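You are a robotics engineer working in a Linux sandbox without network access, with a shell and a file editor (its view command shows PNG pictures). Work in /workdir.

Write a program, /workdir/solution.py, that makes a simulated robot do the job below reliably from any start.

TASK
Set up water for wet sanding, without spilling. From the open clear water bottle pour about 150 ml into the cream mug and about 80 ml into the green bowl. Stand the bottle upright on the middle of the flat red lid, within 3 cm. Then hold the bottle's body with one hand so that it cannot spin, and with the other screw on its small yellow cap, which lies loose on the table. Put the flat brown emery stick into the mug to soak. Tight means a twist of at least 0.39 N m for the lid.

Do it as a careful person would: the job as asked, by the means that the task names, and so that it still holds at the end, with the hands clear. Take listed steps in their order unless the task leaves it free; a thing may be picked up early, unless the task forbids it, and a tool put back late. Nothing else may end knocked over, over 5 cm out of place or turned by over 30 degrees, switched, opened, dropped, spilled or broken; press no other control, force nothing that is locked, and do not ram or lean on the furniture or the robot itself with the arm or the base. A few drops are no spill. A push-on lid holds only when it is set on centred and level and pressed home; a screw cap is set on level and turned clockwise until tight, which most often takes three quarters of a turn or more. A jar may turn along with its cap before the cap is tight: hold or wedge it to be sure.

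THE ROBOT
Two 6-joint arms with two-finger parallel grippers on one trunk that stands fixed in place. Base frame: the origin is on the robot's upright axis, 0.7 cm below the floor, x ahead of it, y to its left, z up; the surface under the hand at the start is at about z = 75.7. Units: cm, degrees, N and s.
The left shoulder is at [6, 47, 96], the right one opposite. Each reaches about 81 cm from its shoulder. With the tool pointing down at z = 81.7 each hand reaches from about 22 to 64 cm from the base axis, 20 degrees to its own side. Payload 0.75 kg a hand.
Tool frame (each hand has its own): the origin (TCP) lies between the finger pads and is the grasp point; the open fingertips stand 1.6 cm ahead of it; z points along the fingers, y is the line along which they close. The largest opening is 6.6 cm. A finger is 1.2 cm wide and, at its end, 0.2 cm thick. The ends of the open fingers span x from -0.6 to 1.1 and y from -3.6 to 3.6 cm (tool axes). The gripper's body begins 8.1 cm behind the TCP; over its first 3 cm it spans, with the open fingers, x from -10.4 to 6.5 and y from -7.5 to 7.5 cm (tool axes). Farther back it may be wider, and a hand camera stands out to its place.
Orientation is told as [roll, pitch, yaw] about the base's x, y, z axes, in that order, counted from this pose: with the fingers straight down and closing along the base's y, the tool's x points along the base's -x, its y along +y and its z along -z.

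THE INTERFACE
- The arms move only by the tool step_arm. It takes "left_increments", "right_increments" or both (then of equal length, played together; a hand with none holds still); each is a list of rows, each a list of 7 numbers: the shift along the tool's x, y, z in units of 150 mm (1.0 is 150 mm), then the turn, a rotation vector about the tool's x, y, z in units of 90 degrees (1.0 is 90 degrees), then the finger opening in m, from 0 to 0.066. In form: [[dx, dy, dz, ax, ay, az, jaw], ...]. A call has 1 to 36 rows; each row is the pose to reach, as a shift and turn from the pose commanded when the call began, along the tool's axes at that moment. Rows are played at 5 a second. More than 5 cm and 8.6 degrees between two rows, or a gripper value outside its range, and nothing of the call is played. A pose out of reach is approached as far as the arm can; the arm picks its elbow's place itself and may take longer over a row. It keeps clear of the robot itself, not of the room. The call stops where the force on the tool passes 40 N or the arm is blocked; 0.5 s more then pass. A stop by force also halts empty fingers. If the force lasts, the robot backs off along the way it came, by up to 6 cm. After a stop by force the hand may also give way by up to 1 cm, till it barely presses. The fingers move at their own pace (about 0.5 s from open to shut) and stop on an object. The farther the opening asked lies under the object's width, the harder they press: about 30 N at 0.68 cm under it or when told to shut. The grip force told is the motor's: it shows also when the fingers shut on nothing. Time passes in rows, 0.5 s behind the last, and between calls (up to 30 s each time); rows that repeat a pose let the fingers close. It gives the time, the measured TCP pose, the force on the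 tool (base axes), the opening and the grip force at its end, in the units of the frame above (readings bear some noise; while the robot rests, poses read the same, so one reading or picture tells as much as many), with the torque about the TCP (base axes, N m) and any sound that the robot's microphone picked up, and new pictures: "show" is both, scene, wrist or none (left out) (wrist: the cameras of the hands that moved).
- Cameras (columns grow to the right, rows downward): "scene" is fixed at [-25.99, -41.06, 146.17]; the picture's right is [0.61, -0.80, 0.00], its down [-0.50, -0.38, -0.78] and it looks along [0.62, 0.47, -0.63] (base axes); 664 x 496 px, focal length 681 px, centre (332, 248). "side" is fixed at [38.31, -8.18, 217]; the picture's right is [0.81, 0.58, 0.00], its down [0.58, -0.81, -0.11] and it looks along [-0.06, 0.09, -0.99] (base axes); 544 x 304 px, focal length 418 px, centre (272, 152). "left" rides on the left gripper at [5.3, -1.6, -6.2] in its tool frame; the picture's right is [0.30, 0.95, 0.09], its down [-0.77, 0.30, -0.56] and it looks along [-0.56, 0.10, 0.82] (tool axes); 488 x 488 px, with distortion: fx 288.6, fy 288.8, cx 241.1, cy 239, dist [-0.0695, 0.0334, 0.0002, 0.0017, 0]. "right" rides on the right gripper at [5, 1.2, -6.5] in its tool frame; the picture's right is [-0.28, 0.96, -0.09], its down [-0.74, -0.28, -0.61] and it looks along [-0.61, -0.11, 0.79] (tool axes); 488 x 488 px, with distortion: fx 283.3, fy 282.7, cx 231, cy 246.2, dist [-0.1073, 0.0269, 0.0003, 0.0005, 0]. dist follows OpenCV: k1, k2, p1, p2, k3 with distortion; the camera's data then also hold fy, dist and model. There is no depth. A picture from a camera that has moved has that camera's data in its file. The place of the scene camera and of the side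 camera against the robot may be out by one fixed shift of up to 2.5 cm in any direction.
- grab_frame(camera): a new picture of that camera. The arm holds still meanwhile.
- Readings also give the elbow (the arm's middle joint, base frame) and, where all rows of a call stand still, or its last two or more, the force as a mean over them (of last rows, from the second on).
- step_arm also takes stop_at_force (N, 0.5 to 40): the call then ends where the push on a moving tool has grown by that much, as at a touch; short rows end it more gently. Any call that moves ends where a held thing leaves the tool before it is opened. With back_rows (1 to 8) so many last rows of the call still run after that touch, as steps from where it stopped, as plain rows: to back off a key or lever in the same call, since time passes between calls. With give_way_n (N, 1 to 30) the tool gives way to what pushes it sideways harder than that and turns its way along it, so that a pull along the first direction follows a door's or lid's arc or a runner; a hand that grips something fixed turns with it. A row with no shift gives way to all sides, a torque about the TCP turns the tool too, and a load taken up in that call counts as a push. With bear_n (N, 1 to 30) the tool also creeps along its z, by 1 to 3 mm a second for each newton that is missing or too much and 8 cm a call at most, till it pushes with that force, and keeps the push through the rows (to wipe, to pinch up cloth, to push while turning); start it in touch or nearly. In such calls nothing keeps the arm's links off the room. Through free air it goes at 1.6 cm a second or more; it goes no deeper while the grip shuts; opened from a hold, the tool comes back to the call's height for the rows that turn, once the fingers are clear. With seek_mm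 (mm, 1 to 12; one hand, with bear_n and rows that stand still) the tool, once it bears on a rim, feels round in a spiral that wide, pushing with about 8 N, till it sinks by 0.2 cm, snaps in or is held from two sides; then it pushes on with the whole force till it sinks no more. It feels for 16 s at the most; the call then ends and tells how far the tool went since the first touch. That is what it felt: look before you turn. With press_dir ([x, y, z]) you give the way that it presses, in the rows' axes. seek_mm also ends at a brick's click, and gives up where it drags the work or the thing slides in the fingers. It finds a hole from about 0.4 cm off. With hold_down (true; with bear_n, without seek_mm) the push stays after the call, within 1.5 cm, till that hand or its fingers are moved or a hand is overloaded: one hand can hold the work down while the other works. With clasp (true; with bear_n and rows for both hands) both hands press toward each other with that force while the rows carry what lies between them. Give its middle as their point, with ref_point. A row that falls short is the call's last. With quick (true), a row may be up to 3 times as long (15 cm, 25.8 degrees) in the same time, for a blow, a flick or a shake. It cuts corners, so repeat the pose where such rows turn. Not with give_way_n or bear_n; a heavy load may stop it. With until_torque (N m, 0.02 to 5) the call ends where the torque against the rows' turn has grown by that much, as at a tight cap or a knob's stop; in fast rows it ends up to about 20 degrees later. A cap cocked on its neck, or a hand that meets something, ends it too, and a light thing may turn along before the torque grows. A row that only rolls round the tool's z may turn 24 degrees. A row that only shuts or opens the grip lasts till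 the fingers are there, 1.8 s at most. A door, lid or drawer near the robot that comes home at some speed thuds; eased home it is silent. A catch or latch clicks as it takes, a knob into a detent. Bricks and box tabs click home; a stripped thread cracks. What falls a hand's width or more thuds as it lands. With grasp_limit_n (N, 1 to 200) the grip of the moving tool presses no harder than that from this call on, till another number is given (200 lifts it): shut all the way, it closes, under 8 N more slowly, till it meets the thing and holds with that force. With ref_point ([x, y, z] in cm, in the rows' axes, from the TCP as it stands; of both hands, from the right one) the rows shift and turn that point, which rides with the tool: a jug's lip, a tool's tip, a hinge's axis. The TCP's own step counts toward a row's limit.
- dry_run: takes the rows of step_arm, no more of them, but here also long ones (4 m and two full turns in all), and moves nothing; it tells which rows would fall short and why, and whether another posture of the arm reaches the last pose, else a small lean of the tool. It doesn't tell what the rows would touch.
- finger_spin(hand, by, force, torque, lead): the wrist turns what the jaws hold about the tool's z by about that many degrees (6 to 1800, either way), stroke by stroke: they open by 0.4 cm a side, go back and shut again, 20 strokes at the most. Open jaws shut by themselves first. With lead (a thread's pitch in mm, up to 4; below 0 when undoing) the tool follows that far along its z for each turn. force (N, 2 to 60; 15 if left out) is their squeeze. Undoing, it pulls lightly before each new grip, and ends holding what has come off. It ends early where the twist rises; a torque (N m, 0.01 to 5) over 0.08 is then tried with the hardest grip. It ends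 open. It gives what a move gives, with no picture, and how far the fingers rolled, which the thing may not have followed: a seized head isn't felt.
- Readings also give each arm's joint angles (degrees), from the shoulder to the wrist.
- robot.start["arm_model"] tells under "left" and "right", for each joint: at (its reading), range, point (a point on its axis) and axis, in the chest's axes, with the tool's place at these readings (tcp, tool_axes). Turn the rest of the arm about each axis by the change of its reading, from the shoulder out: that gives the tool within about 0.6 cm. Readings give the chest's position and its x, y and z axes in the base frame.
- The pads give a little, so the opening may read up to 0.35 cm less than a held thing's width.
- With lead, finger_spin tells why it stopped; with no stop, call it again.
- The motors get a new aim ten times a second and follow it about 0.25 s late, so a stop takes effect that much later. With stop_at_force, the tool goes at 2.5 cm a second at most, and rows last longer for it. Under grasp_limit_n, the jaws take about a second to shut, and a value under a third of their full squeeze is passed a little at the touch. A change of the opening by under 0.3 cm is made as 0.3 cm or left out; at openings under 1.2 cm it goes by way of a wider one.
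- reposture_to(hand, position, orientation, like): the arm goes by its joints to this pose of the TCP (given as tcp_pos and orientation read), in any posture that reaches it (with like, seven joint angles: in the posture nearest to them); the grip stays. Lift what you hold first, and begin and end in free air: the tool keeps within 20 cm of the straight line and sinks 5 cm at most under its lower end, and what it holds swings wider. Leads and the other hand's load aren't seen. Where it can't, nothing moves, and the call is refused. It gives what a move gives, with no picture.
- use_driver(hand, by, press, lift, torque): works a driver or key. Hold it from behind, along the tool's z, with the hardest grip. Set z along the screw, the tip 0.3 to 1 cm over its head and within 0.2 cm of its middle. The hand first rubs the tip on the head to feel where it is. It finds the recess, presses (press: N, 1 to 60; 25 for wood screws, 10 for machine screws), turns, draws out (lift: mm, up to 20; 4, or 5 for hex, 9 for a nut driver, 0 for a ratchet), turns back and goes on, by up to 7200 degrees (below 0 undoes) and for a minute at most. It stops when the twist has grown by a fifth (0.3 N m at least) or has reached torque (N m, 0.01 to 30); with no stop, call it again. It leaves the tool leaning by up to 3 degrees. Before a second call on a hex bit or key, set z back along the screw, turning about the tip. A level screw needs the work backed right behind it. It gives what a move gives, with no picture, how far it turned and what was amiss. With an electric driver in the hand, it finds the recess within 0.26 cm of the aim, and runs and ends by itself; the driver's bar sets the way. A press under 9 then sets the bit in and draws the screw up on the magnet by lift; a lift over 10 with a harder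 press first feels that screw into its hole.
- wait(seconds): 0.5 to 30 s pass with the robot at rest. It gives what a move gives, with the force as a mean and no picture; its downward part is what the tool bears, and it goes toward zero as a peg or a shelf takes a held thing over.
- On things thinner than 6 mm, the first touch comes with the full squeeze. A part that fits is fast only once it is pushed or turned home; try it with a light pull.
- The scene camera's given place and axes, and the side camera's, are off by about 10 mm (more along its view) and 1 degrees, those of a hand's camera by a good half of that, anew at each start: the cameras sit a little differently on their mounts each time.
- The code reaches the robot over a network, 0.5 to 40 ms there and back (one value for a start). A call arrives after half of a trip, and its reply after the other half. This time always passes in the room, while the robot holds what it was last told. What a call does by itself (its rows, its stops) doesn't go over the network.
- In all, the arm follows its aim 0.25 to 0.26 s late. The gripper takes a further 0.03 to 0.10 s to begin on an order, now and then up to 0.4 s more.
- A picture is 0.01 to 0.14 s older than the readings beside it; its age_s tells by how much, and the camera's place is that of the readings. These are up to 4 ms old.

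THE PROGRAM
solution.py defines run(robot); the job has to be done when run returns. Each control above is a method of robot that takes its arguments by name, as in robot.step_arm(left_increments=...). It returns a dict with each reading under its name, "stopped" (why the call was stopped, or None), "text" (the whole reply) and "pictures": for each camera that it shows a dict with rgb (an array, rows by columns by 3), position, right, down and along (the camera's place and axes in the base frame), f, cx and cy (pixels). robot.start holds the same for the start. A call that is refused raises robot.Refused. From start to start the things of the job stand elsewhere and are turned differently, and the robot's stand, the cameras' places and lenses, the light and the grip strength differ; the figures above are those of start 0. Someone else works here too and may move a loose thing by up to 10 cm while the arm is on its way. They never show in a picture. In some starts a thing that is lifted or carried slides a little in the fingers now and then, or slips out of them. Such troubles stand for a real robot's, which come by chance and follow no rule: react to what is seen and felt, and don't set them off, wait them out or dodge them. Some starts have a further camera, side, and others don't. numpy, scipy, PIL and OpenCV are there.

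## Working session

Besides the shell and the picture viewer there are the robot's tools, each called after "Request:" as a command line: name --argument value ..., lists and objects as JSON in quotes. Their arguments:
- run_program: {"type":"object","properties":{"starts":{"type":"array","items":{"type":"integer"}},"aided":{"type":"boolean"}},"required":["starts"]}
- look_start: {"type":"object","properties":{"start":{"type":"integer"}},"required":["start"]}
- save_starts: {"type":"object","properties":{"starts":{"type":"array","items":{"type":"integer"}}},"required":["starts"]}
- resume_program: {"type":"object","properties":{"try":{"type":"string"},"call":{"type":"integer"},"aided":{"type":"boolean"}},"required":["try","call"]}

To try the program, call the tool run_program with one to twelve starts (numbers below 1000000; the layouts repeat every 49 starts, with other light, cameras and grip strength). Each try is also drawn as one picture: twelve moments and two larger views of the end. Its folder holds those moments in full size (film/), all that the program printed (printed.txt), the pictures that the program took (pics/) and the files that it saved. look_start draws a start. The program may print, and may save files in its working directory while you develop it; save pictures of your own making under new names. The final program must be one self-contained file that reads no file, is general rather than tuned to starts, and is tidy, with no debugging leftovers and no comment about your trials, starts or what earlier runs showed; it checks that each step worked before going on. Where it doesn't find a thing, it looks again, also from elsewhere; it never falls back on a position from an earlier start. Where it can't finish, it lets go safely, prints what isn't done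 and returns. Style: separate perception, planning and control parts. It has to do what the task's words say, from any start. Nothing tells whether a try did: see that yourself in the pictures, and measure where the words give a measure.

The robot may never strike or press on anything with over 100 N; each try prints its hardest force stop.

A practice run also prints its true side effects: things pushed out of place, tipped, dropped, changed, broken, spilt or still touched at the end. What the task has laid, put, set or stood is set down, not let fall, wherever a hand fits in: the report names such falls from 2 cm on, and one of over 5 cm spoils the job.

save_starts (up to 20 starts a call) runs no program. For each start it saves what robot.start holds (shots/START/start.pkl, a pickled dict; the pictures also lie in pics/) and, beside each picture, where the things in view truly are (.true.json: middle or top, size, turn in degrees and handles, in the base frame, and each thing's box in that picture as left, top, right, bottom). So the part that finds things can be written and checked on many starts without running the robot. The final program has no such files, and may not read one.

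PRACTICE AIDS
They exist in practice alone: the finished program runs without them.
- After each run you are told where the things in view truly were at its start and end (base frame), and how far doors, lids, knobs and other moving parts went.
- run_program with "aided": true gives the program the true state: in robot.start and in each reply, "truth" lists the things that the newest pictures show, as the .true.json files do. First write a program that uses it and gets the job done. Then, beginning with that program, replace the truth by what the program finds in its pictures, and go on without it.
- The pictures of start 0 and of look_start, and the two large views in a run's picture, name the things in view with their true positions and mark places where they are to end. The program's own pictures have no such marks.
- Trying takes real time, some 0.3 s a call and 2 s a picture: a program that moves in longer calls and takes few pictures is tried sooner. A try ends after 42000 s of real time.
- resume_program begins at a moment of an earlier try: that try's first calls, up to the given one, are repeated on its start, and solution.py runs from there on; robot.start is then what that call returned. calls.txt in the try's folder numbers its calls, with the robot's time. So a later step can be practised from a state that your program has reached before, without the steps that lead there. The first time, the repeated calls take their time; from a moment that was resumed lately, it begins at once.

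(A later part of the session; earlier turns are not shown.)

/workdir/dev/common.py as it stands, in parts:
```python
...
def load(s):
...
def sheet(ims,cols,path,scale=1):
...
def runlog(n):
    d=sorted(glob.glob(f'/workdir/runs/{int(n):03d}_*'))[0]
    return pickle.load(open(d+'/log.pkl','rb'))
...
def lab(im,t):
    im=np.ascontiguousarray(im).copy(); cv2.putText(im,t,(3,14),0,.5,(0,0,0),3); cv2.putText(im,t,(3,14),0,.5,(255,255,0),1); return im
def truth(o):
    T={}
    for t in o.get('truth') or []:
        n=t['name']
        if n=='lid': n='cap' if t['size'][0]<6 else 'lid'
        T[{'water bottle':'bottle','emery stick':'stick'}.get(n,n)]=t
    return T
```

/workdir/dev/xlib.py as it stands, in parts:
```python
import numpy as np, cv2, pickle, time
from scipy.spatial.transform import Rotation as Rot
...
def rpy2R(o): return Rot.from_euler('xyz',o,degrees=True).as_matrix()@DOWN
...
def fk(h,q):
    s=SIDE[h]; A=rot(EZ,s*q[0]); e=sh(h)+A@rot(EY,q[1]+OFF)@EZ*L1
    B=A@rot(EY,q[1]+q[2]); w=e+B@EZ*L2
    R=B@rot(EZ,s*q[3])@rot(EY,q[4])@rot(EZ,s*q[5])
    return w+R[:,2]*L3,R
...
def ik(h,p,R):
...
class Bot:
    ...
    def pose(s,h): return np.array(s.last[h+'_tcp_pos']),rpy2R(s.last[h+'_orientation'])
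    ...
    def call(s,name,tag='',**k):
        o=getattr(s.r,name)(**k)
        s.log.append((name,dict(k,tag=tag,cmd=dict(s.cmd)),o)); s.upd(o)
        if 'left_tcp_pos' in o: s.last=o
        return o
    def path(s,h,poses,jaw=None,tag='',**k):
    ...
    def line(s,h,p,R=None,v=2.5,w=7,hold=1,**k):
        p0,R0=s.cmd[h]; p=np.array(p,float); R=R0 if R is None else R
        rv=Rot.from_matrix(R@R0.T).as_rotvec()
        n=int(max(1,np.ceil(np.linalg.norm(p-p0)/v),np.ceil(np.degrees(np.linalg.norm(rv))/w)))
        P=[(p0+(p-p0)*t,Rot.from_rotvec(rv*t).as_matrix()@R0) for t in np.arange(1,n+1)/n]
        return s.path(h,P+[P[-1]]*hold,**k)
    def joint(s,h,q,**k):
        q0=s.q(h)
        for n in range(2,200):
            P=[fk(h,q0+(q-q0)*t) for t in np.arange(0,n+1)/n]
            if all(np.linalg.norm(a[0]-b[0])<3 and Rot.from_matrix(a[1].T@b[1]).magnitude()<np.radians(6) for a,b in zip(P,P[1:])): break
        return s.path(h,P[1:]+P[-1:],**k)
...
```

View /workdir/tmp/a.png

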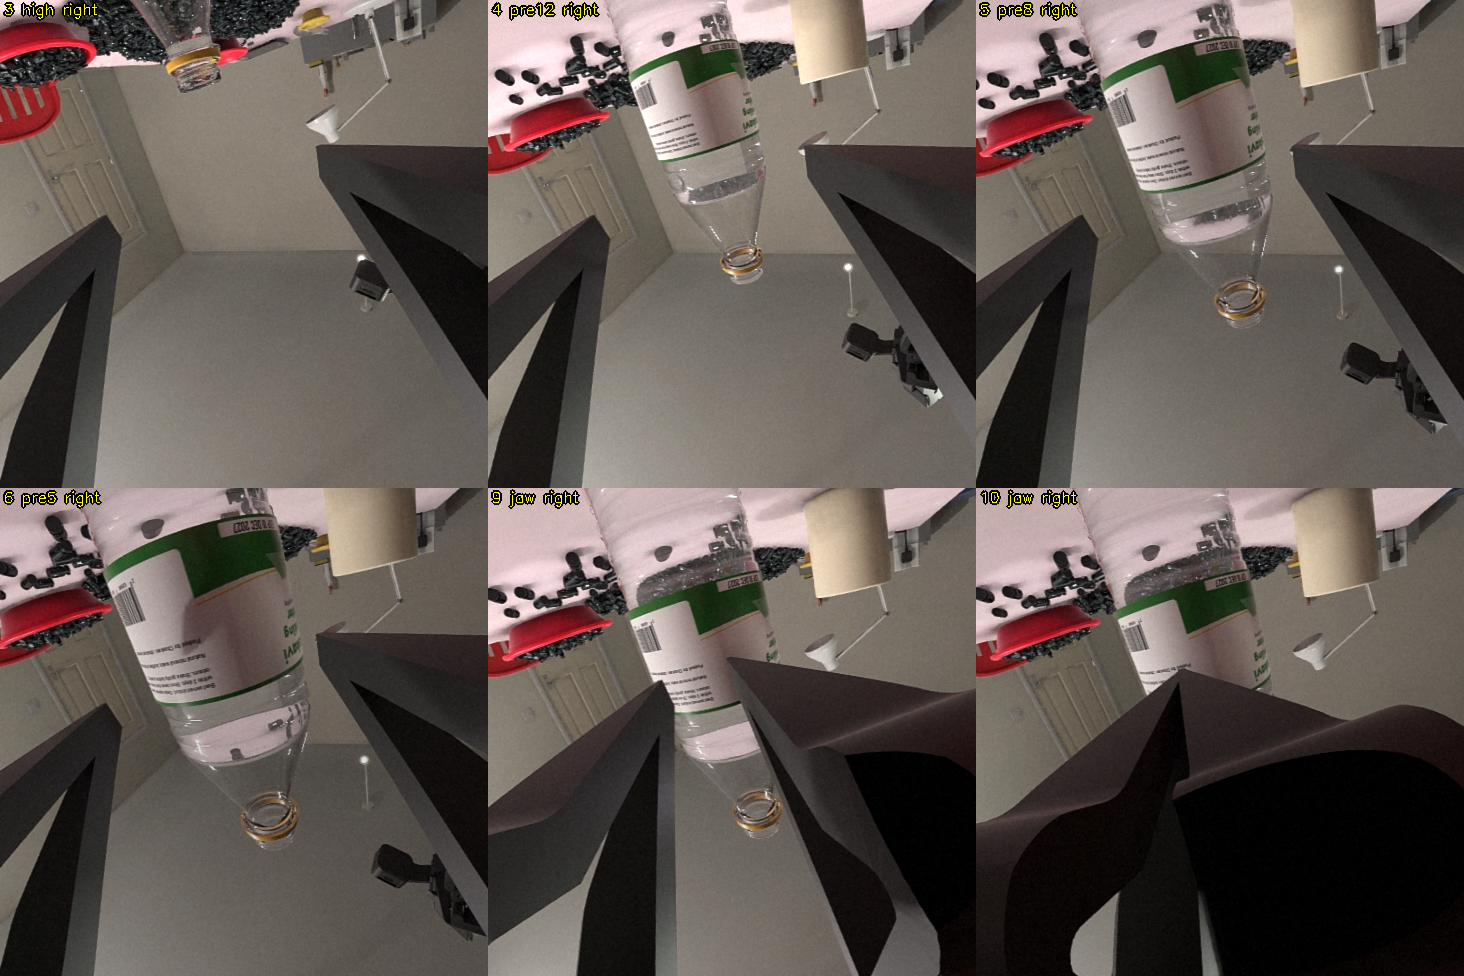

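View /workdir/runs/004_start0/film.png

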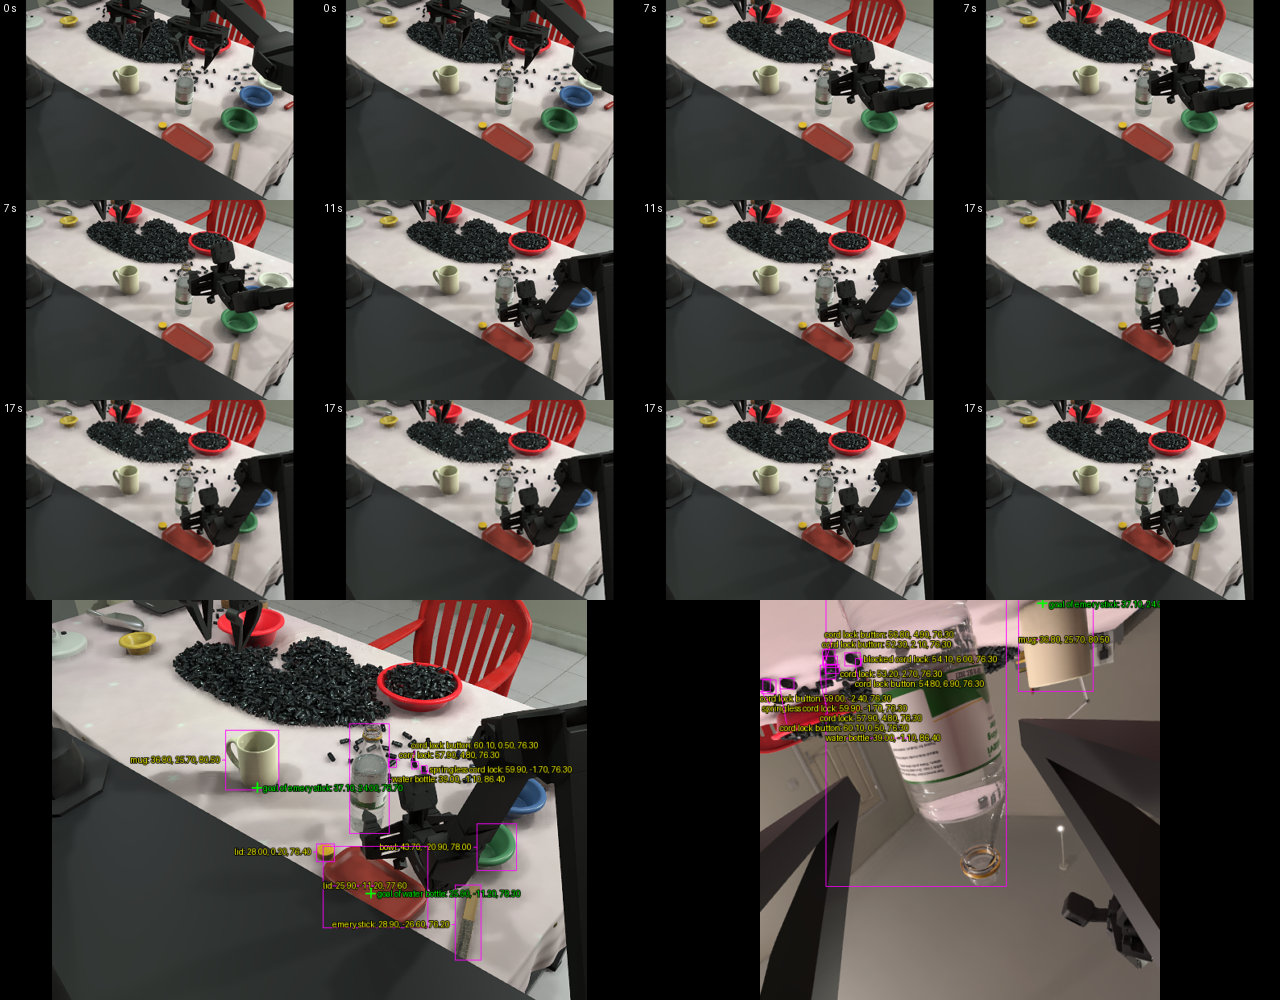

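```bash
cd /workdir/dev && cat >> common.py <<'EOF'
from scipy.spatial.transform import Rotation as Rot
from scipy.optimize import least_squares
np.set_printoptions(suppress=True,precision=2,linewidth=200)
class Cam:
    def __init__(s,p):
        s.p=np.array(p['position'],float); s.R=Rot.from_matrix(np.array([p['right'],p['down'],p['along']]).T).as_matrix()
        s.f=np.array([p['f'],p.get('fy',p['f'])]); s.c=np.array([p['cx'],p['cy']]); s.d=np.array(p.get('dist',np.zeros(5)),float); s.rgb=p['rgb']
    def moved(s,x):
        import copy; c=copy.copy(s); c.p=s.p+x[:3]; c.R=Rot.from_rotvec(x[3:6],degrees=True).as_matrix()@s.R; return c
    def proj(s,P):
        Q=(np.asarray(P,float)-s.p)@s.R; x=Q[...,0]/Q[...,2]; y=Q[...,1]/Q[...,2]; r=x*x+y*y; k1,k2,p1,p2,k3=s.d
        g=1+k1*r+k2*r*r+k3*r**3
        return np.stack([x*g+2*p1*x*y+p2*(r+2*x*x),y*g+p1*(r+2*y*y)+2*p2*x*y],-1)*s.f+s.c
    def ray(s,uv):
        K=np.array([[s.f[0],0,s.c[0]],[0,s.f[1],s.c[1]],[0,0,1]])
        n=cv2.undistortPoints(np.asarray(uv,float).reshape(-1,1,2),K,s.d).reshape(-1,2)
        d=np.c_[n,np.ones(len(n))]@s.R.T; return d/np.linalg.norm(d,axis=1)[:,None]
def corners(t):
    c=np.array(t['centre']); c[2]=np.mean(t['foot_top_z']); S=np.array([[a,b,d] for a in(-1,1) for b in(-1,1) for d in (-1,1)])*np.array(t['size'])/2
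    return c+S@Rot.from_euler('z',t['yaw'],degrees=True).as_matrix().T
def circle(c,r,n=60,R=np.eye(3)):
    a=np.linspace(0,2*np.pi,n,endpoint=False); return np.asarray(c)+np.c_[r*np.cos(a),r*np.sin(a),0*a]@R.T
def truecam(s,c):
    st=pickle.load(open(f'/workdir/shots/{s}/start.pkl','rb')); C=Cam(st['pictures'][c]); H,W=C.rgb.shape[:2]
    T=[t for t in json.load(open(f'/workdir/shots/{s}/pics/000_{c}.true.json'))['things'] if 'box' in t and t.get('tilt')==0]
    def res(x):
        r=[]
        for t in T:
            u=C.moved(x).proj(corners(t)); b=np.r_[u.min(0),u.max(0)]; B=np.array(t['box'])
            ok=(B>0)&(B<np.array([W,H,W,H])-1); r+=list((b-B)[ok])
        return np.r_[r,x*0.1]
    f=least_squares(res,np.zeros(6),loss='soft_l1')
    return C,f.x,np.sqrt(np.mean(f.fun**2)),len(f.fun)-6
EOF
cat > t4.py <<'EOF'
from common import *
for s in range(0,24):
    print(s,end=' ')
    for c in ('scene','side','left','right'):
        C,x,r,n=truecam(s,c); print(c[:2],np.round(x,1),f'{r:.1f}/{n}',end=' | ')
    print()
print(truth(runlog(4)[5][2]))
EOF
python3 t4.py
```

```text
0 sc [-3.7 -1.5  4.5  0.2  2.4 -0.5] 7.5/24 | si [-1.1  1.6  9.5 -0.3 -0.  -1.3] 3.7/24 | le [10.9 -2.   6.5  2.4 13.9 -3.5] 25.5/21 | ri [-2.4 -1.1  0.6 -1.2 -3.7  2.5] 12.8/23 | 
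1 sc [-9.1 -1.3 17.8  5.1  3.2  4. ] 7.2/24 | si [ 1.8 14.8  5.3 -7.5  0.  -0.8] 3.6/24 | le [ 1.1 -6.9  4.9  7.9 -0.1  3.1] 7.4/18 | ri [-3.1  1.9  2.3 -0.6 -2.2 -3.9] 18.9/22 | 
2 sc [ 1.  -1.9  5.2 -2.5  0.8  0.9] 7.8/24 | si [-1.8 -0.7 -0.3  0.6  0.8 -0.4] 3.4/24 | le [14.5 -8.3  6.  12.  17.9  1. ] 19.0/21 | ri [  8.1   7.4   4.6 -12.    6.8   3.9] 10.1/21 | 
3 sc [ 3.1  1.   5.8 -2.5 -1.4  0.5] 6.3/24 | si [-1.1  6.1  8.4 -3.3 -1.1 -0.7] 5.5/24 | le [ 8.3  0.   4.7  3.5 12.3  6.1] 11.7/17 | ri [-1.5 -3.9  3.4  3.2 -3.3  3.4] 12.7/14 | 
4 sc [-0.2  3.5  7.8 -4.3  0.6 -0.5] 6.0/24 | si [-13.9   6.4   3.7  -2.9  -5.5   0.4] 3.4/24 | le [ 7.5 -5.8 14.4  5.8 11.1  4.3] 24.4/17 | ri [ 0.8  5.5  3.  -6.   2.6 -0.2] 6.9/20 | 
5 sc [-0.9  3.2  8.7 -1.7 -2.3  1.7] 5.9/24 | si [-6.2 -2.1  8.1  1.2 -3.2 -0.3] 3.5/24 | le [ -7.9  -0.3  -3.2   0.5 -15.    1.3] 9.2/19 | ri [ 5.5  6.4  5.8 -2.9 11.5 -4.2] 7.1/23 | 
6 sc [-0.1  1.   8.1  3.   2.4  1.7] 4.7/24 | si [-3.1 -4.3  6.5  1.4 -2.  -1.2] 3.3/24 | le [-4.8 -8.9  2.8 11.3 -3.8  6. ] 17.7/17 | ri [-4.8 -9.5 -0.6 11.9 -8.5  4.2] 23.1/20 | 
7 sc [-3.5 -5.4  9.6  1.7 -2.5 -1.8] 4.6/24 | si [-10.9  -0.7   5.7   0.5  -7.2   0.6] 4.6/24 | le [-0.5 -3.7  6.1  4.8  1.5  2.5] 10.6/17 | ri [-4.2 -5.4  0.2  7.6 -3.5  0.1] 16.6/20 | 
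8 sc [15.5 -8.2 13.9  5.  11.6  1.9] 6.9/24 | si [ 0.2 -3.5  7.5  1.2 -0.4 -0.4] 4.6/24 | le [ 6.  -4.7  4.1 11.1  5.5 -1.5] 7.6/13 | ri [-3.1 -9.2 -0.2  9.7 -6.3  9.1] 14.6/23 | 
9 sc [-2.2  3.2  9.6 -2.7 -2.2  0.4] 6.2/24 | si [ -0.3 -11.2  11.    4.6  -0.3   1.9] 3.7/24 | le [ 8.3 -0.1 12.9  3.8  7.4 -6.8] 14.7/19 | ri [-10.2  -5.8  -2.6  10.7 -15.4   0.2] 18.9/22 | 
10 sc [ 1.4 -2.7 10.8 -4.5  0.8 -0.1] 5.8/24 | si [ 4.9 -5.8  6.7  2.4  2.7 -0.3] 3.5/24 | le [-0.4 -0.5  3.1  4.   0.9 -0.7] 16.1/23 | ri [0. 0. 0. 0. 0. 0.] 0.0/0 | 
11 sc [ 1.9  3.8  6.2 -3.  -3.9  1.4] 5.1/24 | si [-2.8  4.8  4.  -1.5 -2.1  0.8] 2.3/24 | le [ 0.5 -3.4  8.4  8.1  1.5 -4.8] 22.4/20 | ri [ 12.6  12.4   5.4 -12.3  19.2  -3.9] 17.6/22 | 
12 sc [-3.2 10.3 44.5  6.4  3.   4.7] 3.9/20 | si [-0.5 -0.9  2.3  0.2 -0.6  0.9] 1.3/20 | le [0. 0. 0. 0. 0. 0.] 0.0/0 | ri [ -5.7 -11.    5.9   9.7   1.9   6.2] 11.2/20 | 
13 sc [-4.6  5.8 11.9 -4.5 -4.7  1.7] 8.3/28 | si [  2.1 -12.6  10.    8.    1.1   1.3] 5.2/28 | le [-1.2 -5.1  3.4  5.9 -0.   4.2] 15.7/19 | ri [ 0.1  0.5  1.  -2.9  0.6  0.1] 14.1/23 | 
14 sc [-1.7 -7.4 13.   3.4  4.8  4.9] 8.4/24 | si [-0.1  2.2  7.1 -1.9  0.1 -2.2] 5.0/24 | le [ 5.9  1.   5.2  5.4  4.8 -3.5] 24.4/21 | ri [ -8.   -1.5   0.4  -0.6 -12.3   1.1] 17.9/22 | 
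15 sc [ 5.1 -0.6 12.   4.5  1.  -0.8] 12.8/27 | si [-0.5  1.6  7.7  0.1 -0.7 -0.5] 5.4/27 | le [-14.7 -12.3  -6.7  17.1 -23.8   8. ] 8.5/18 | ri [ 1.2  1.9  0.6 -3.3  0.3  0.6] 19.5/21 | 
16 sc [-0.2 -4.5 13.4  5.2 -1.2  1.4] 8.1/23 | si [-15.6   2.8   8.   -1.9  -7.   -0.8] 1.9/24 | le [ 6.6  3.1 12.6  1.9  3.9 -4.6] 16.8/17 | ri [-2.4  0.5  0.4 -1.5 -1.6 -1.8] 19.0/23 | 
17 sc [ 3.1 -3.2 12.   5.  -2.2 -1.8] 9.5/23 | si [-5.7  6.   9.4 -2.7 -4.4 -1. ] 4.6/24 | le [-1.  -5.1  2.9  5.3  0.5  0.6] 11.9/22 | ri [ -6.   -1.6  -3.8   0.6 -14.2   5.2] 10.2/17 | 
18 sc [ 6.4  4.6 12.1  2.6  2.2 -0.7] 3.4/24 | si [-8.1 -4.3  5.7  1.8 -3.5 -0.3] 4.4/24 | le [-27.1 -11.8 -18.6  21.4 -50.4  -0.1] 18.0/19 | ri [-0.2 -4.   1.3  5.1  1.5  1.4] 11.4/19 | 
19 sc [ 2.5 -4.1 13.3  7.1  3.2  2. ] 6.7/24 | si [ 0.7 -1.4  6.3  0.9 -0.7 -1.6] 5.2/24 | le [-4.5 -8.7  3.1 12.7 -4.6  7.3] 11.6/18 | ri [0. 0. 0. 0. 0. 0.] 0.0/0 | 
20 sc [ 7.5  5.4 16.9 -5.1  1.2  0.3] 4.4/24 | si [ 1.5 -2.2 11.8  1.   0.6 -1.4] 6.0/24 | le [-4.3 -0.6  5.4  2.7 -7.5  4. ] 8.3/7 | ri [ -6.6  -7.3  -1.1   9.6 -12.   -1. ] 19.0/22 | 
21 sc [ 6.7 -4.4  5.2  3.  -1.4 -3.8] 8.8/24 | si [-8.1  2.2  4.9 -1.6 -5.6  0.3] 4.3/24 | le [15.5 -6.6 13.9  3.4 24.1  7.1] 13.6/23 | ri [ 4.1  6.1  4.4 -7.7 10.8 -2.1] 12.4/22 | 
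22 sc [ 1.5  2.6 11.8 -3.2 -3.1 -0.4] 6.0/24 | si [ -3.7 -13.1   9.1   5.7  -2.8  -0.7] 2.6/20 | le [-0.2 -2.5  3.5  5.8 -5.8 -5. ] 22.5/19 | ri [  1.9 -11.4   5.3  13.9   4.1   3.4] 15.2/20 | 
23 sc [-2.2 -6.9  1.2  1.5 -1.2  1. ] 9.4/28 | si [-2.   5.1  7.9 -2.4 -2.2  0.2] 6.5/27 | le [ -9.6  -7.3   1.9  14.1 -13.8   0.7] 10.9/21 | ri [ 1.   1.2  1.8 -4.8  2.8 -0.7] 10.3/26 | 
{'bottle': {'name': 'water bottle', 'centre': [39.0, -1.1, 86.4], 'size': [6.4, 6.4, 21.3], 'yaw': -104.0, 'tilt': 0, 'foot_top_z': [75.7, 97.0]}, 'mug': {'name': 'mug', 'centre': [36.8, 25.7, 80.5], 'size': [11.6, 7.8, 9.5], 'yaw': 101.0, 'tilt': 0, 'foot_top_z': [75.7, 85.2], 'handles': [[35.8, 31.0, 81.3]]}, 'bowl': {'name': 'bowl', 'centre': [43.7, -20.9, 78.0], 'size': [12.4, 12.4, 4.5], 'yaw': 14.0, 'tilt': 0, 'foot_top_z': [75.7, 80.2]}, 'lid': {'name': 'lid', 'centre': [25.9, -11.2, 77.6], 'size': [17.0, 9.8, 1.7], 'yaw': 84.0, 'tilt': 0, 'foot_top_z': [76.7, 78.4]}, 'stick': {'name': 'emery stick', 'centre': [28.9, -26.6, 76.2], 'size': [16.0, 1.8, 1.0], 'yaw': -163.0, 'tilt': 0, 'foot_top_z': [75.7, 76.7]}, 'cap': {'name': 'lid', 'centre': [28.0, 0.2, 76.4], 'size': [3.2, 3.2, 1.3], 'yaw': 97.0, 'tilt': 0, 'foot_top_z': [75.7, 77.0]}, 'cord lock button': {'name': 'cord lock button', 'centre': [60.1, 0.5, 76.3], 'moves': 'slides', 'axis': [0.74, 0.68, 0.0], 'now': -0.0, 'shut_open': [0.0, 0.4]}, 'cord lock': {'name': 'cord lock', 'centre': [57.9, 4.8, 76.3], 'size': [1.1, 1.1, 1.6], 'yaw': -94.0, 'tilt': 90, 'foot_top_z': [75.7, 76.8]}, 'blocked cord lock': {'name': 'blocked cord lock', 'centre': [53.8, 11.5, 76.3], 'size': [1.1, 1.1, 1.6], 'yaw': -144.0, 'tilt': 90, 'foot_top_z': [75.5, 77.0]}, 'springless cord lock': {'name': 'springless cord lock', 'centre': [59.9, -1.7, 76.3], 'size':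 [1.1, 1.1, 1.6], 'yaw': -55.0, 'tilt': 90, 'foot_top_z': [75.5, 77.0]}}
```

```bash
cd /workdir/dev && cat >> common.py <<'EOF'
def mugc(t):
    a=np.radians(t['yaw']); return np.array(t['centre'][:2])-1.9*np.array([np.cos(a),np.sin(a)])
def rrect(a,b,r,n=12):
    P=[]
    for k,(sx,sy) in enumerate([(1,1),(-1,1),(-1,-1),(1,-1)]):
        t=np.linspace(0,np.pi/2,n)+k*np.pi/2; P.append(np.c_[sx*(a-r)+r*np.cos(t),sy*(b-r)+r*np.sin(t),0*t])
    return np.vstack(P)
def curves(t):
    n=t['name']; c=np.array(t['centre']); z0,z1=t['foot_top_z']; R=Rot.from_euler('z',t['yaw'],degrees=True).as_matrix()
    at=lambda z:np.array([c[0],c[1],z])
    if n=='water bottle': return [circle(at(z0),2.8),circle(at(z0+6.5),3.2),circle(at(z0+12.3),3.2),circle(at(z0+19.6),1.6),circle(at(z1),1.3)]
    if n=='mug':
        m=mugc(t); return [circle([*m,z0],3.8),circle([*m,z1],3.9),np.array([at(z0+5.5)+R@[5.8,.5,0],at(z0+5.5)+R@[5.8,-.5,0]])]
    if n=='bowl': return [circle(at(z1),6.2),circle(at(z0),3.5)]
    if n=='lid' and t['size'][0]<6: return [circle(at(z0),1.6),circle(at(z1),1.6)]
    if n=='lid': return [at(z)+rrect(8.5,4.9,2.5)@R.T for z in (z0,z1)]
    if n=='emery stick': return [at(z)+rrect(8,.9,.01)@R.T for z in (z0,z1)]
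    return [corners0(t)]
corners0=corners
def corners(t):
    P=np.vstack(curves(t)); lo,hi=P.min(0),P.max(0)
    return np.array([[a,b,d] for a in(lo[0],hi[0]) for b in(lo[1],hi[1]) for d in (lo[2],hi[2])])
def draw(im,C,cs,col=(0,255,255),k=1,closed=True):
    for P in cs:
        if ((P-C.p)@C.R[:,2]).min()<1: continue
        u=(C.proj(P)+0.5)*k-0.5
        if np.abs(u).max()<5000: cv2.polylines(im,[np.round(u*16).astype(np.int32)],closed,col,1,cv2.LINE_AA,4)
    return im
def up(im,k): return cv2.resize(im,None,fx=k,fy=k,interpolation=cv2.INTER_CUBIC)
EOF
cat > t4.py <<'EOF'
from common import *
for s in range(0,14):
    print(s,end=' ')
    for c in ('scene','side','left','right'):
        C,x,r,n=truecam(s,c); print(c[:2],np.round(x,1),f'{r:.1f}/{n}',end=' | ')
    print()
ims=[]
for s in (0,1,2,3):
    st,tr,_=load(s)
    for c in ('left','right'):
        C=Cam(st['pictures'][c]); im=C.rgb.copy()
        for t in tr.values(): draw(im,C,curves(t))
        ims.append(im)
sheet(ims,4,'../tmp/a.png')
EOF
python3 t4.py
```

```text
0 sc [-4.1 -3.1  7.1 -0.1  2.9 -0.2] 12.3/24 | si [-1.5  2.4 13.  -0.7 -0.4 -1.5] 5.0/24 | le [12.7 -5.4  7.7  6.8 15.6 -6.7] 24.6/21 | ri [ 3.5  0.7  4.  -2.8  5.8  3. ] 10.8/23 | 
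1 sc [-14.6  -0.1  20.    5.2   1.7   4.7] 9.3/24 | si [-0.2 12.2 10.7 -6.5 -1.6  0.2] 4.5/24 | le [ 0.8 -6.4  4.3  7.2 -0.5  2.7] 7.8/18 | ri [-2.2  2.6  3.3 -1.5 -0.1 -5.2] 18.5/22 | 
2 sc [ 0.8 -1.3  5.5 -2.9  1.   0.6] 4.7/24 | si [-4.  -1.8  3.   0.   1.6 -0.7] 7.8/24 | le [14.4 -8.9  7.  12.7 16.9  1.4] 18.5/21 | ri [  8.8   7.4   3.7 -12.    7.7   3.6] 7.2/21 | 
3 sc [ 7.3 -0.4 11.7 -2.2 -2.   2.2] 7.1/24 | si [-1.2  8.5  8.4 -4.3 -0.9 -3.7] 5.6/24 | le [ 9.2  3.5  2.2 -1.1 12.9  2. ] 8.3/17 | ri [-0.1 -3.3  2.   2.3 -2.5  4. ] 10.9/14 | 
4 sc [-0.6  3.7  7.9 -4.8  1.9 -2.2] 4.5/24 | si [-12.8  10.5  12.   -4.9  -5.2  -0.5] 5.4/24 | le [10.3 -8.3  7.8  9.5 14.5 -0.1] 24.6/17 | ri [ 3.1  6.3  3.5 -7.6  6.1 -1.2] 5.9/20 | 
5 sc [-3.7  4.6 13.4 -3.6 -3.8 -0.1] 7.1/24 | si [-5.1 -0.8  9.7  0.6 -2.8 -0.4] 4.3/24 | le [ -7.    2.4  -3.9  -2.2 -14.6  -2. ] 9.1/19 | ri [ 2.8  3.9  5.  -0.9  8.3 -2. ] 7.3/23 | 
6 sc [-0.   3.   8.5  2.6  1.7  1. ] 4.7/24 | si [-2.7 -1.9  4.7  0.4 -1.8 -1.7] 2.8/24 | le [-2.6 -7.2  5.  10.6 -0.5  1.2] 14.1/17 | ri [ 3.4 -8.4  7.7  6.5  6.   6.9] 24.3/20 | 
7 sc [ 1.8 -7.1 25.2  2.6 -3.6 -5.6] 8.2/24 | si [-9.4  0.3  3.8 -0.9 -6.3 -1.8] 3.0/24 | le [ 1.5 -3.5  4.6  5.   3.9  0.8] 9.2/17 | ri [ 4.  -0.4  5.  -0.2  9.  -1.2] 13.2/20 | 
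8 sc [ 3.  -5.3 17.1  4.4  4.9  1.9] 8.5/24 | si [-0.3 -2.1  9.1  0.6 -0.6 -0.9] 5.3/24 | le [ 6.4 -6.5  2.8 13.2  6.4 -2.5] 2.3/13 | ri [ 2.  -1.4  2.2 -0.2  1.8  6.3] 13.1/23 | 
9 sc [-0.7  7.3 11.2 -4.7 -1.9  1.9] 6.9/24 | si [ -0.  -11.8  12.7   5.   -0.1   3.6] 4.5/24 | le [ 8.7  0.6 11.6  2.8  8.3 -5.8] 13.7/19 | ri [ -9.2  -2.4  -0.5   5.  -12.6   2.2] 21.8/22 | 
10 sc [ 0.8 -2.4  5.4 -2.8  0.8 -0.5] 3.0/24 | si [ 7.7 -4.2  0.7  1.6  4.1  1.3] 1.4/24 | le [-2.2 -0.3  3.1  4.  -0.9 -1.2] 14.3/23 | ri [0. 0. 0. 0. 0. 0.] 0.0/0 | 
11 sc [ 3.6  3.5  6.  -2.1 -3.4  2.3] 6.1/24 | si [-1.7  4.3  2.  -1.3 -1.6  1.7] 2.1/24 | le [-0.6 -3.3  7.9  8.1 -0.  -4.1] 23.2/20 | ri [  9.6  13.3   6.  -13.4  15.6  -3.2] 19.4/22 | 
12 sc [ 2.9  6.8 34.5  5.3  3.3  2.6] 3.9/20 | si [-3.4  0.6 15.4 -0.7 -2.1 -4.8] 4.7/20 | le [0. 0. 0. 0. 0. 0.] 0.0/0 | ri [-6.7 -8.6  2.5  6.8 -0.3  4.4] 9.6/20 | 
13 sc [-1.5  8.2 12.9 -5.9 -3.   2.7] 9.9/28 | si [  3.3 -13.4  10.8   8.4   2.    2.3] 5.7/28 | le [ 2.  -4.9  3.8  5.7  4.1  3.5] 15.3/19 | ri [ 3.9  2.8  3.  -6.9  6.2  0.6] 14.0/23 | 
```

View /workdir/tmp/a.png

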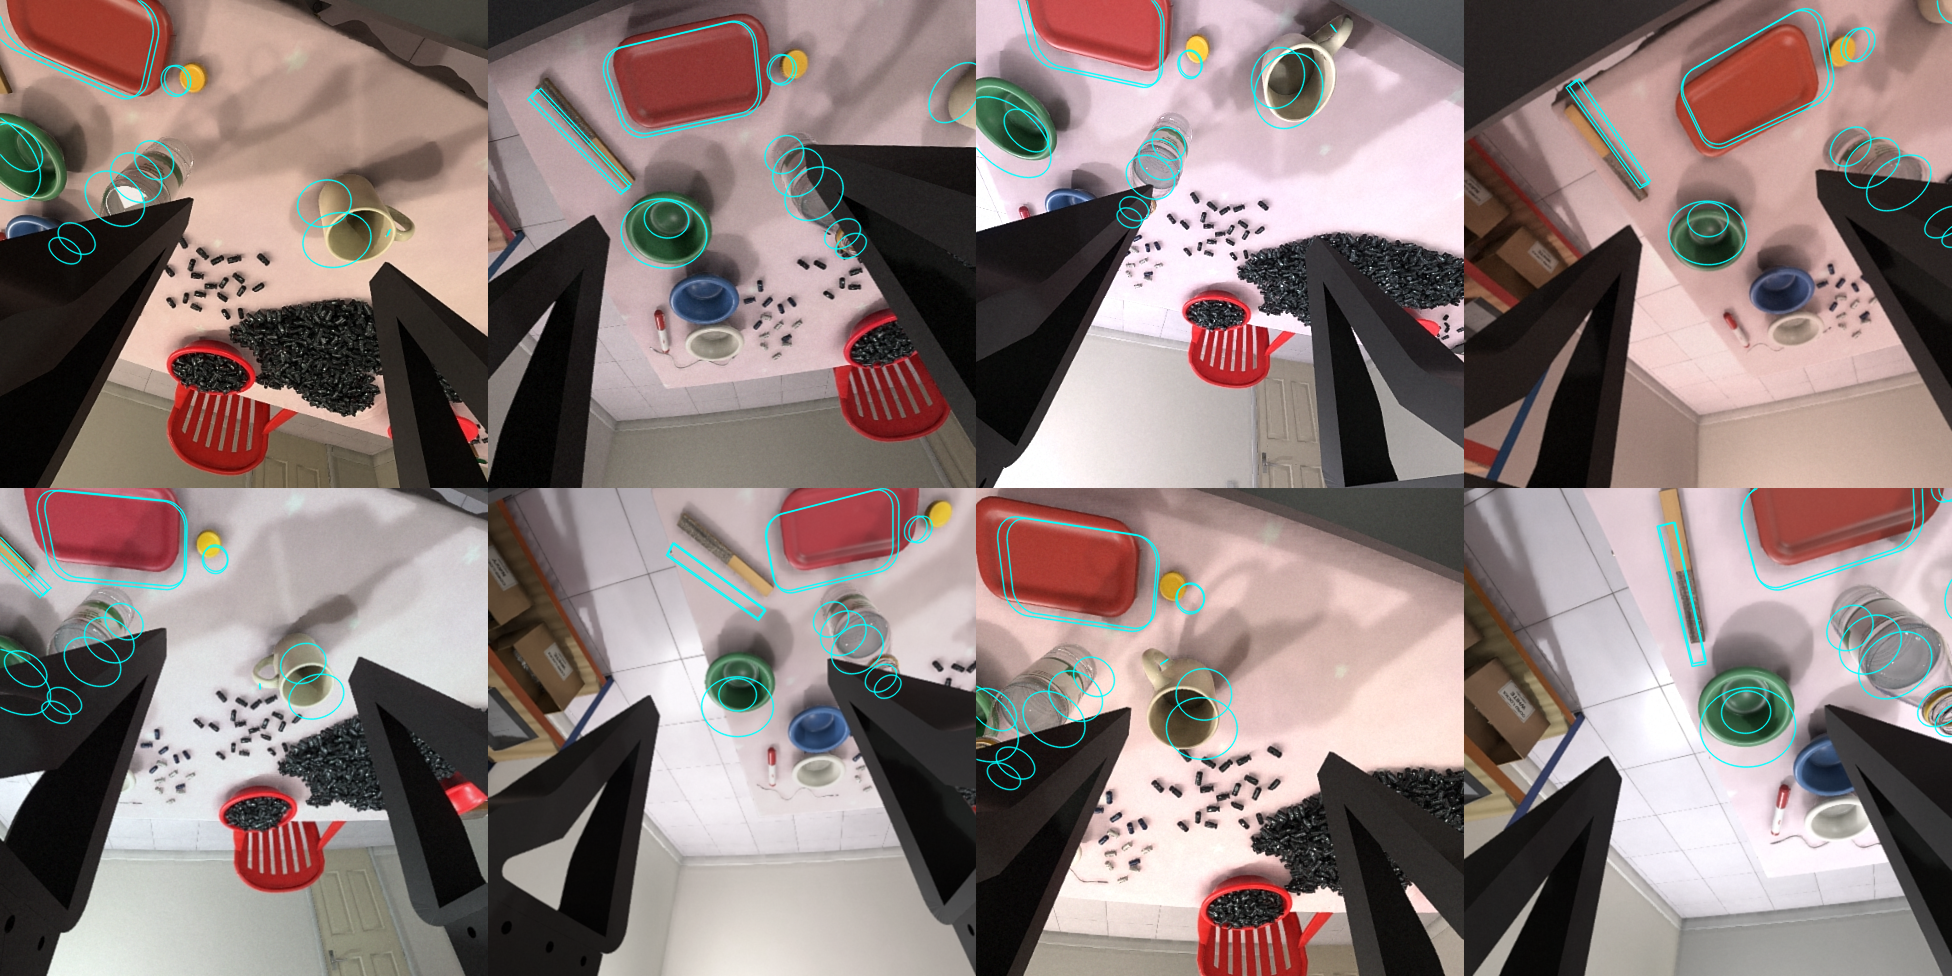

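```bash
cd /workdir/dev && cat > t5.py <<'EOF'
from common import *
ims=[]
for s in range(24,60):
    st,tr,_=load(s)
    ims.append(lab(cv2.resize(st['pictures']['scene']['rgb'],None,fx=.5,fy=.5,interpolation=cv2.INTER_AREA),str(s)))
sheet(ims,6,'../tmp/a.png')
from xlib import rpy2R
for h in ('left','right'):
    A=[]
    for s in range(60):
        st,tr,_=load(s); C=Cam(st['pictures'][h]); R=rpy2R(st[h+'_orientation']); p=np.array(st[h+'_tcp_pos'])
        A.append(np.r_[R.T@(C.p-p),R.T@C.R[:,2],R.T@C.R[:,0],C.f[0],C.c,C.d[0]])
    A=np.array(A); print(A.min(0)); print(A.mean(0)); print(A.max(0))
EOF
python3 t5.py
```

```text
[  4.25  -2.06  -6.72  -0.65   0.09   0.75   0.15   0.94  -0.1  244.2  229.4  229.4   -0.11]
[  4.89  -1.43  -6.4   -0.58   0.16   0.8    0.25   0.96  -0.01 279.15 243.49 243.25  -0.07]
[  5.56  -0.58  -6.07  -0.5    0.23   0.85   0.35   0.99   0.11 339.9  255.3  258.6   -0.03]
[  4.3    0.57  -6.86  -0.66  -0.22   0.74  -0.36   0.93  -0.11 248.2  231.   229.4   -0.11]
[  4.95   1.33  -6.57  -0.59  -0.16   0.79  -0.26   0.96   0.   285.83 242.82 243.1   -0.07]
[  5.54   2.17  -6.23  -0.5   -0.07   0.85  -0.14   0.99   0.11 330.3  254.7  258.6   -0.03]
```

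View /workdir/tmp/a.png

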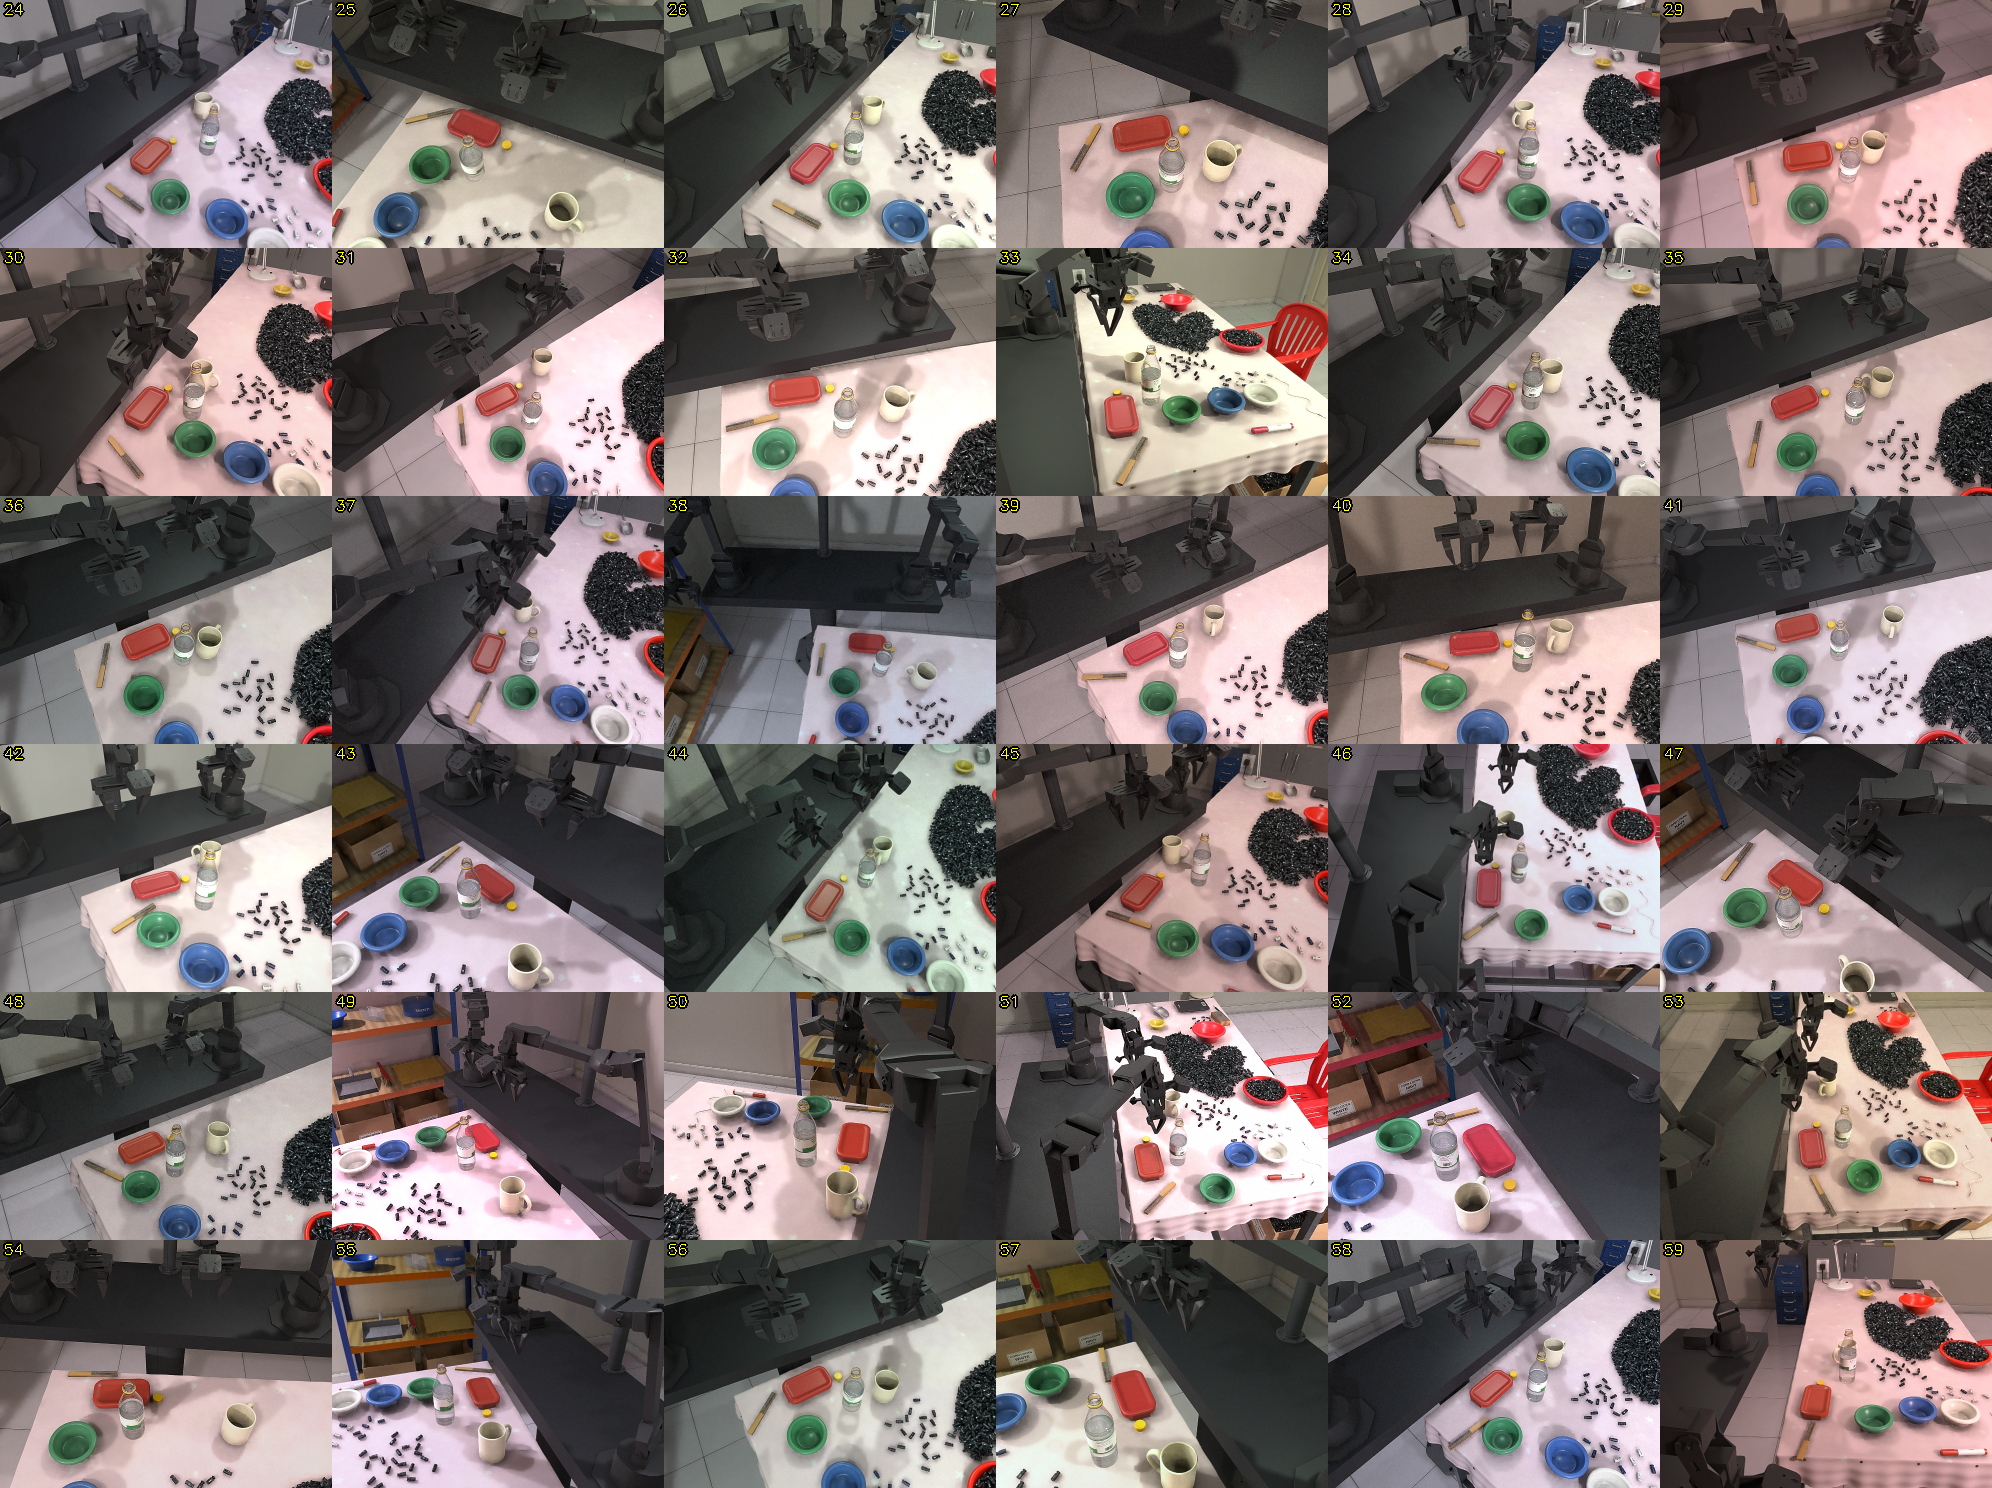

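```bash
cd /workdir/dev && sed -i 's/^import numpy as np, cv2, pickle, time/import numpy as np, cv2, pickle, time\nnp.set_printoptions(suppress=True,precision=2,linewidth=200)/' xlib.py && cat > e2.py <<'EOF'
def main(b):
    h='right'
    b.report=lambda *a:None
    b.line('left',b.cmd['left'][0]+[0,15,5])
    b.line(h,b.cmd[h][0]+[0,-8,5])
    q0=np.array([35,5,110,10,-35,0.])
    b.joint(h,q0)
    def go(q,n=2,tag=''):
        b.path(h,[fk(h,q)]*n,tag=tag)
        p,R=b.pose(h); qm=min(ik(h,p,R),key=lambda x:np.abs(x-q).sum())
        print(tag,q-q0,'|',qm-q0,'|',b.q(h)-q0,b.last[h+'_wrist_force'])
    go(q0); go(q0,10); go(q0,30)
    for j in range(6):
        q=q0.copy()
        for d in (1,1,.2,.2,-.2,-.2,-.2,-.2,-.3,-.3,-.5,-.5,-1,-.1,-.1,1.2):
            q[j]+=d; go(q,tag=f'j{j}')
    for i in range(3):
        b.call('wait',seconds=5); print(b.q(h)-q0,b.pose(h)[0])
    print(' '*900)
EOF
cat xlib.py e2.py > ../solution.py
```

```text
(no output)
```

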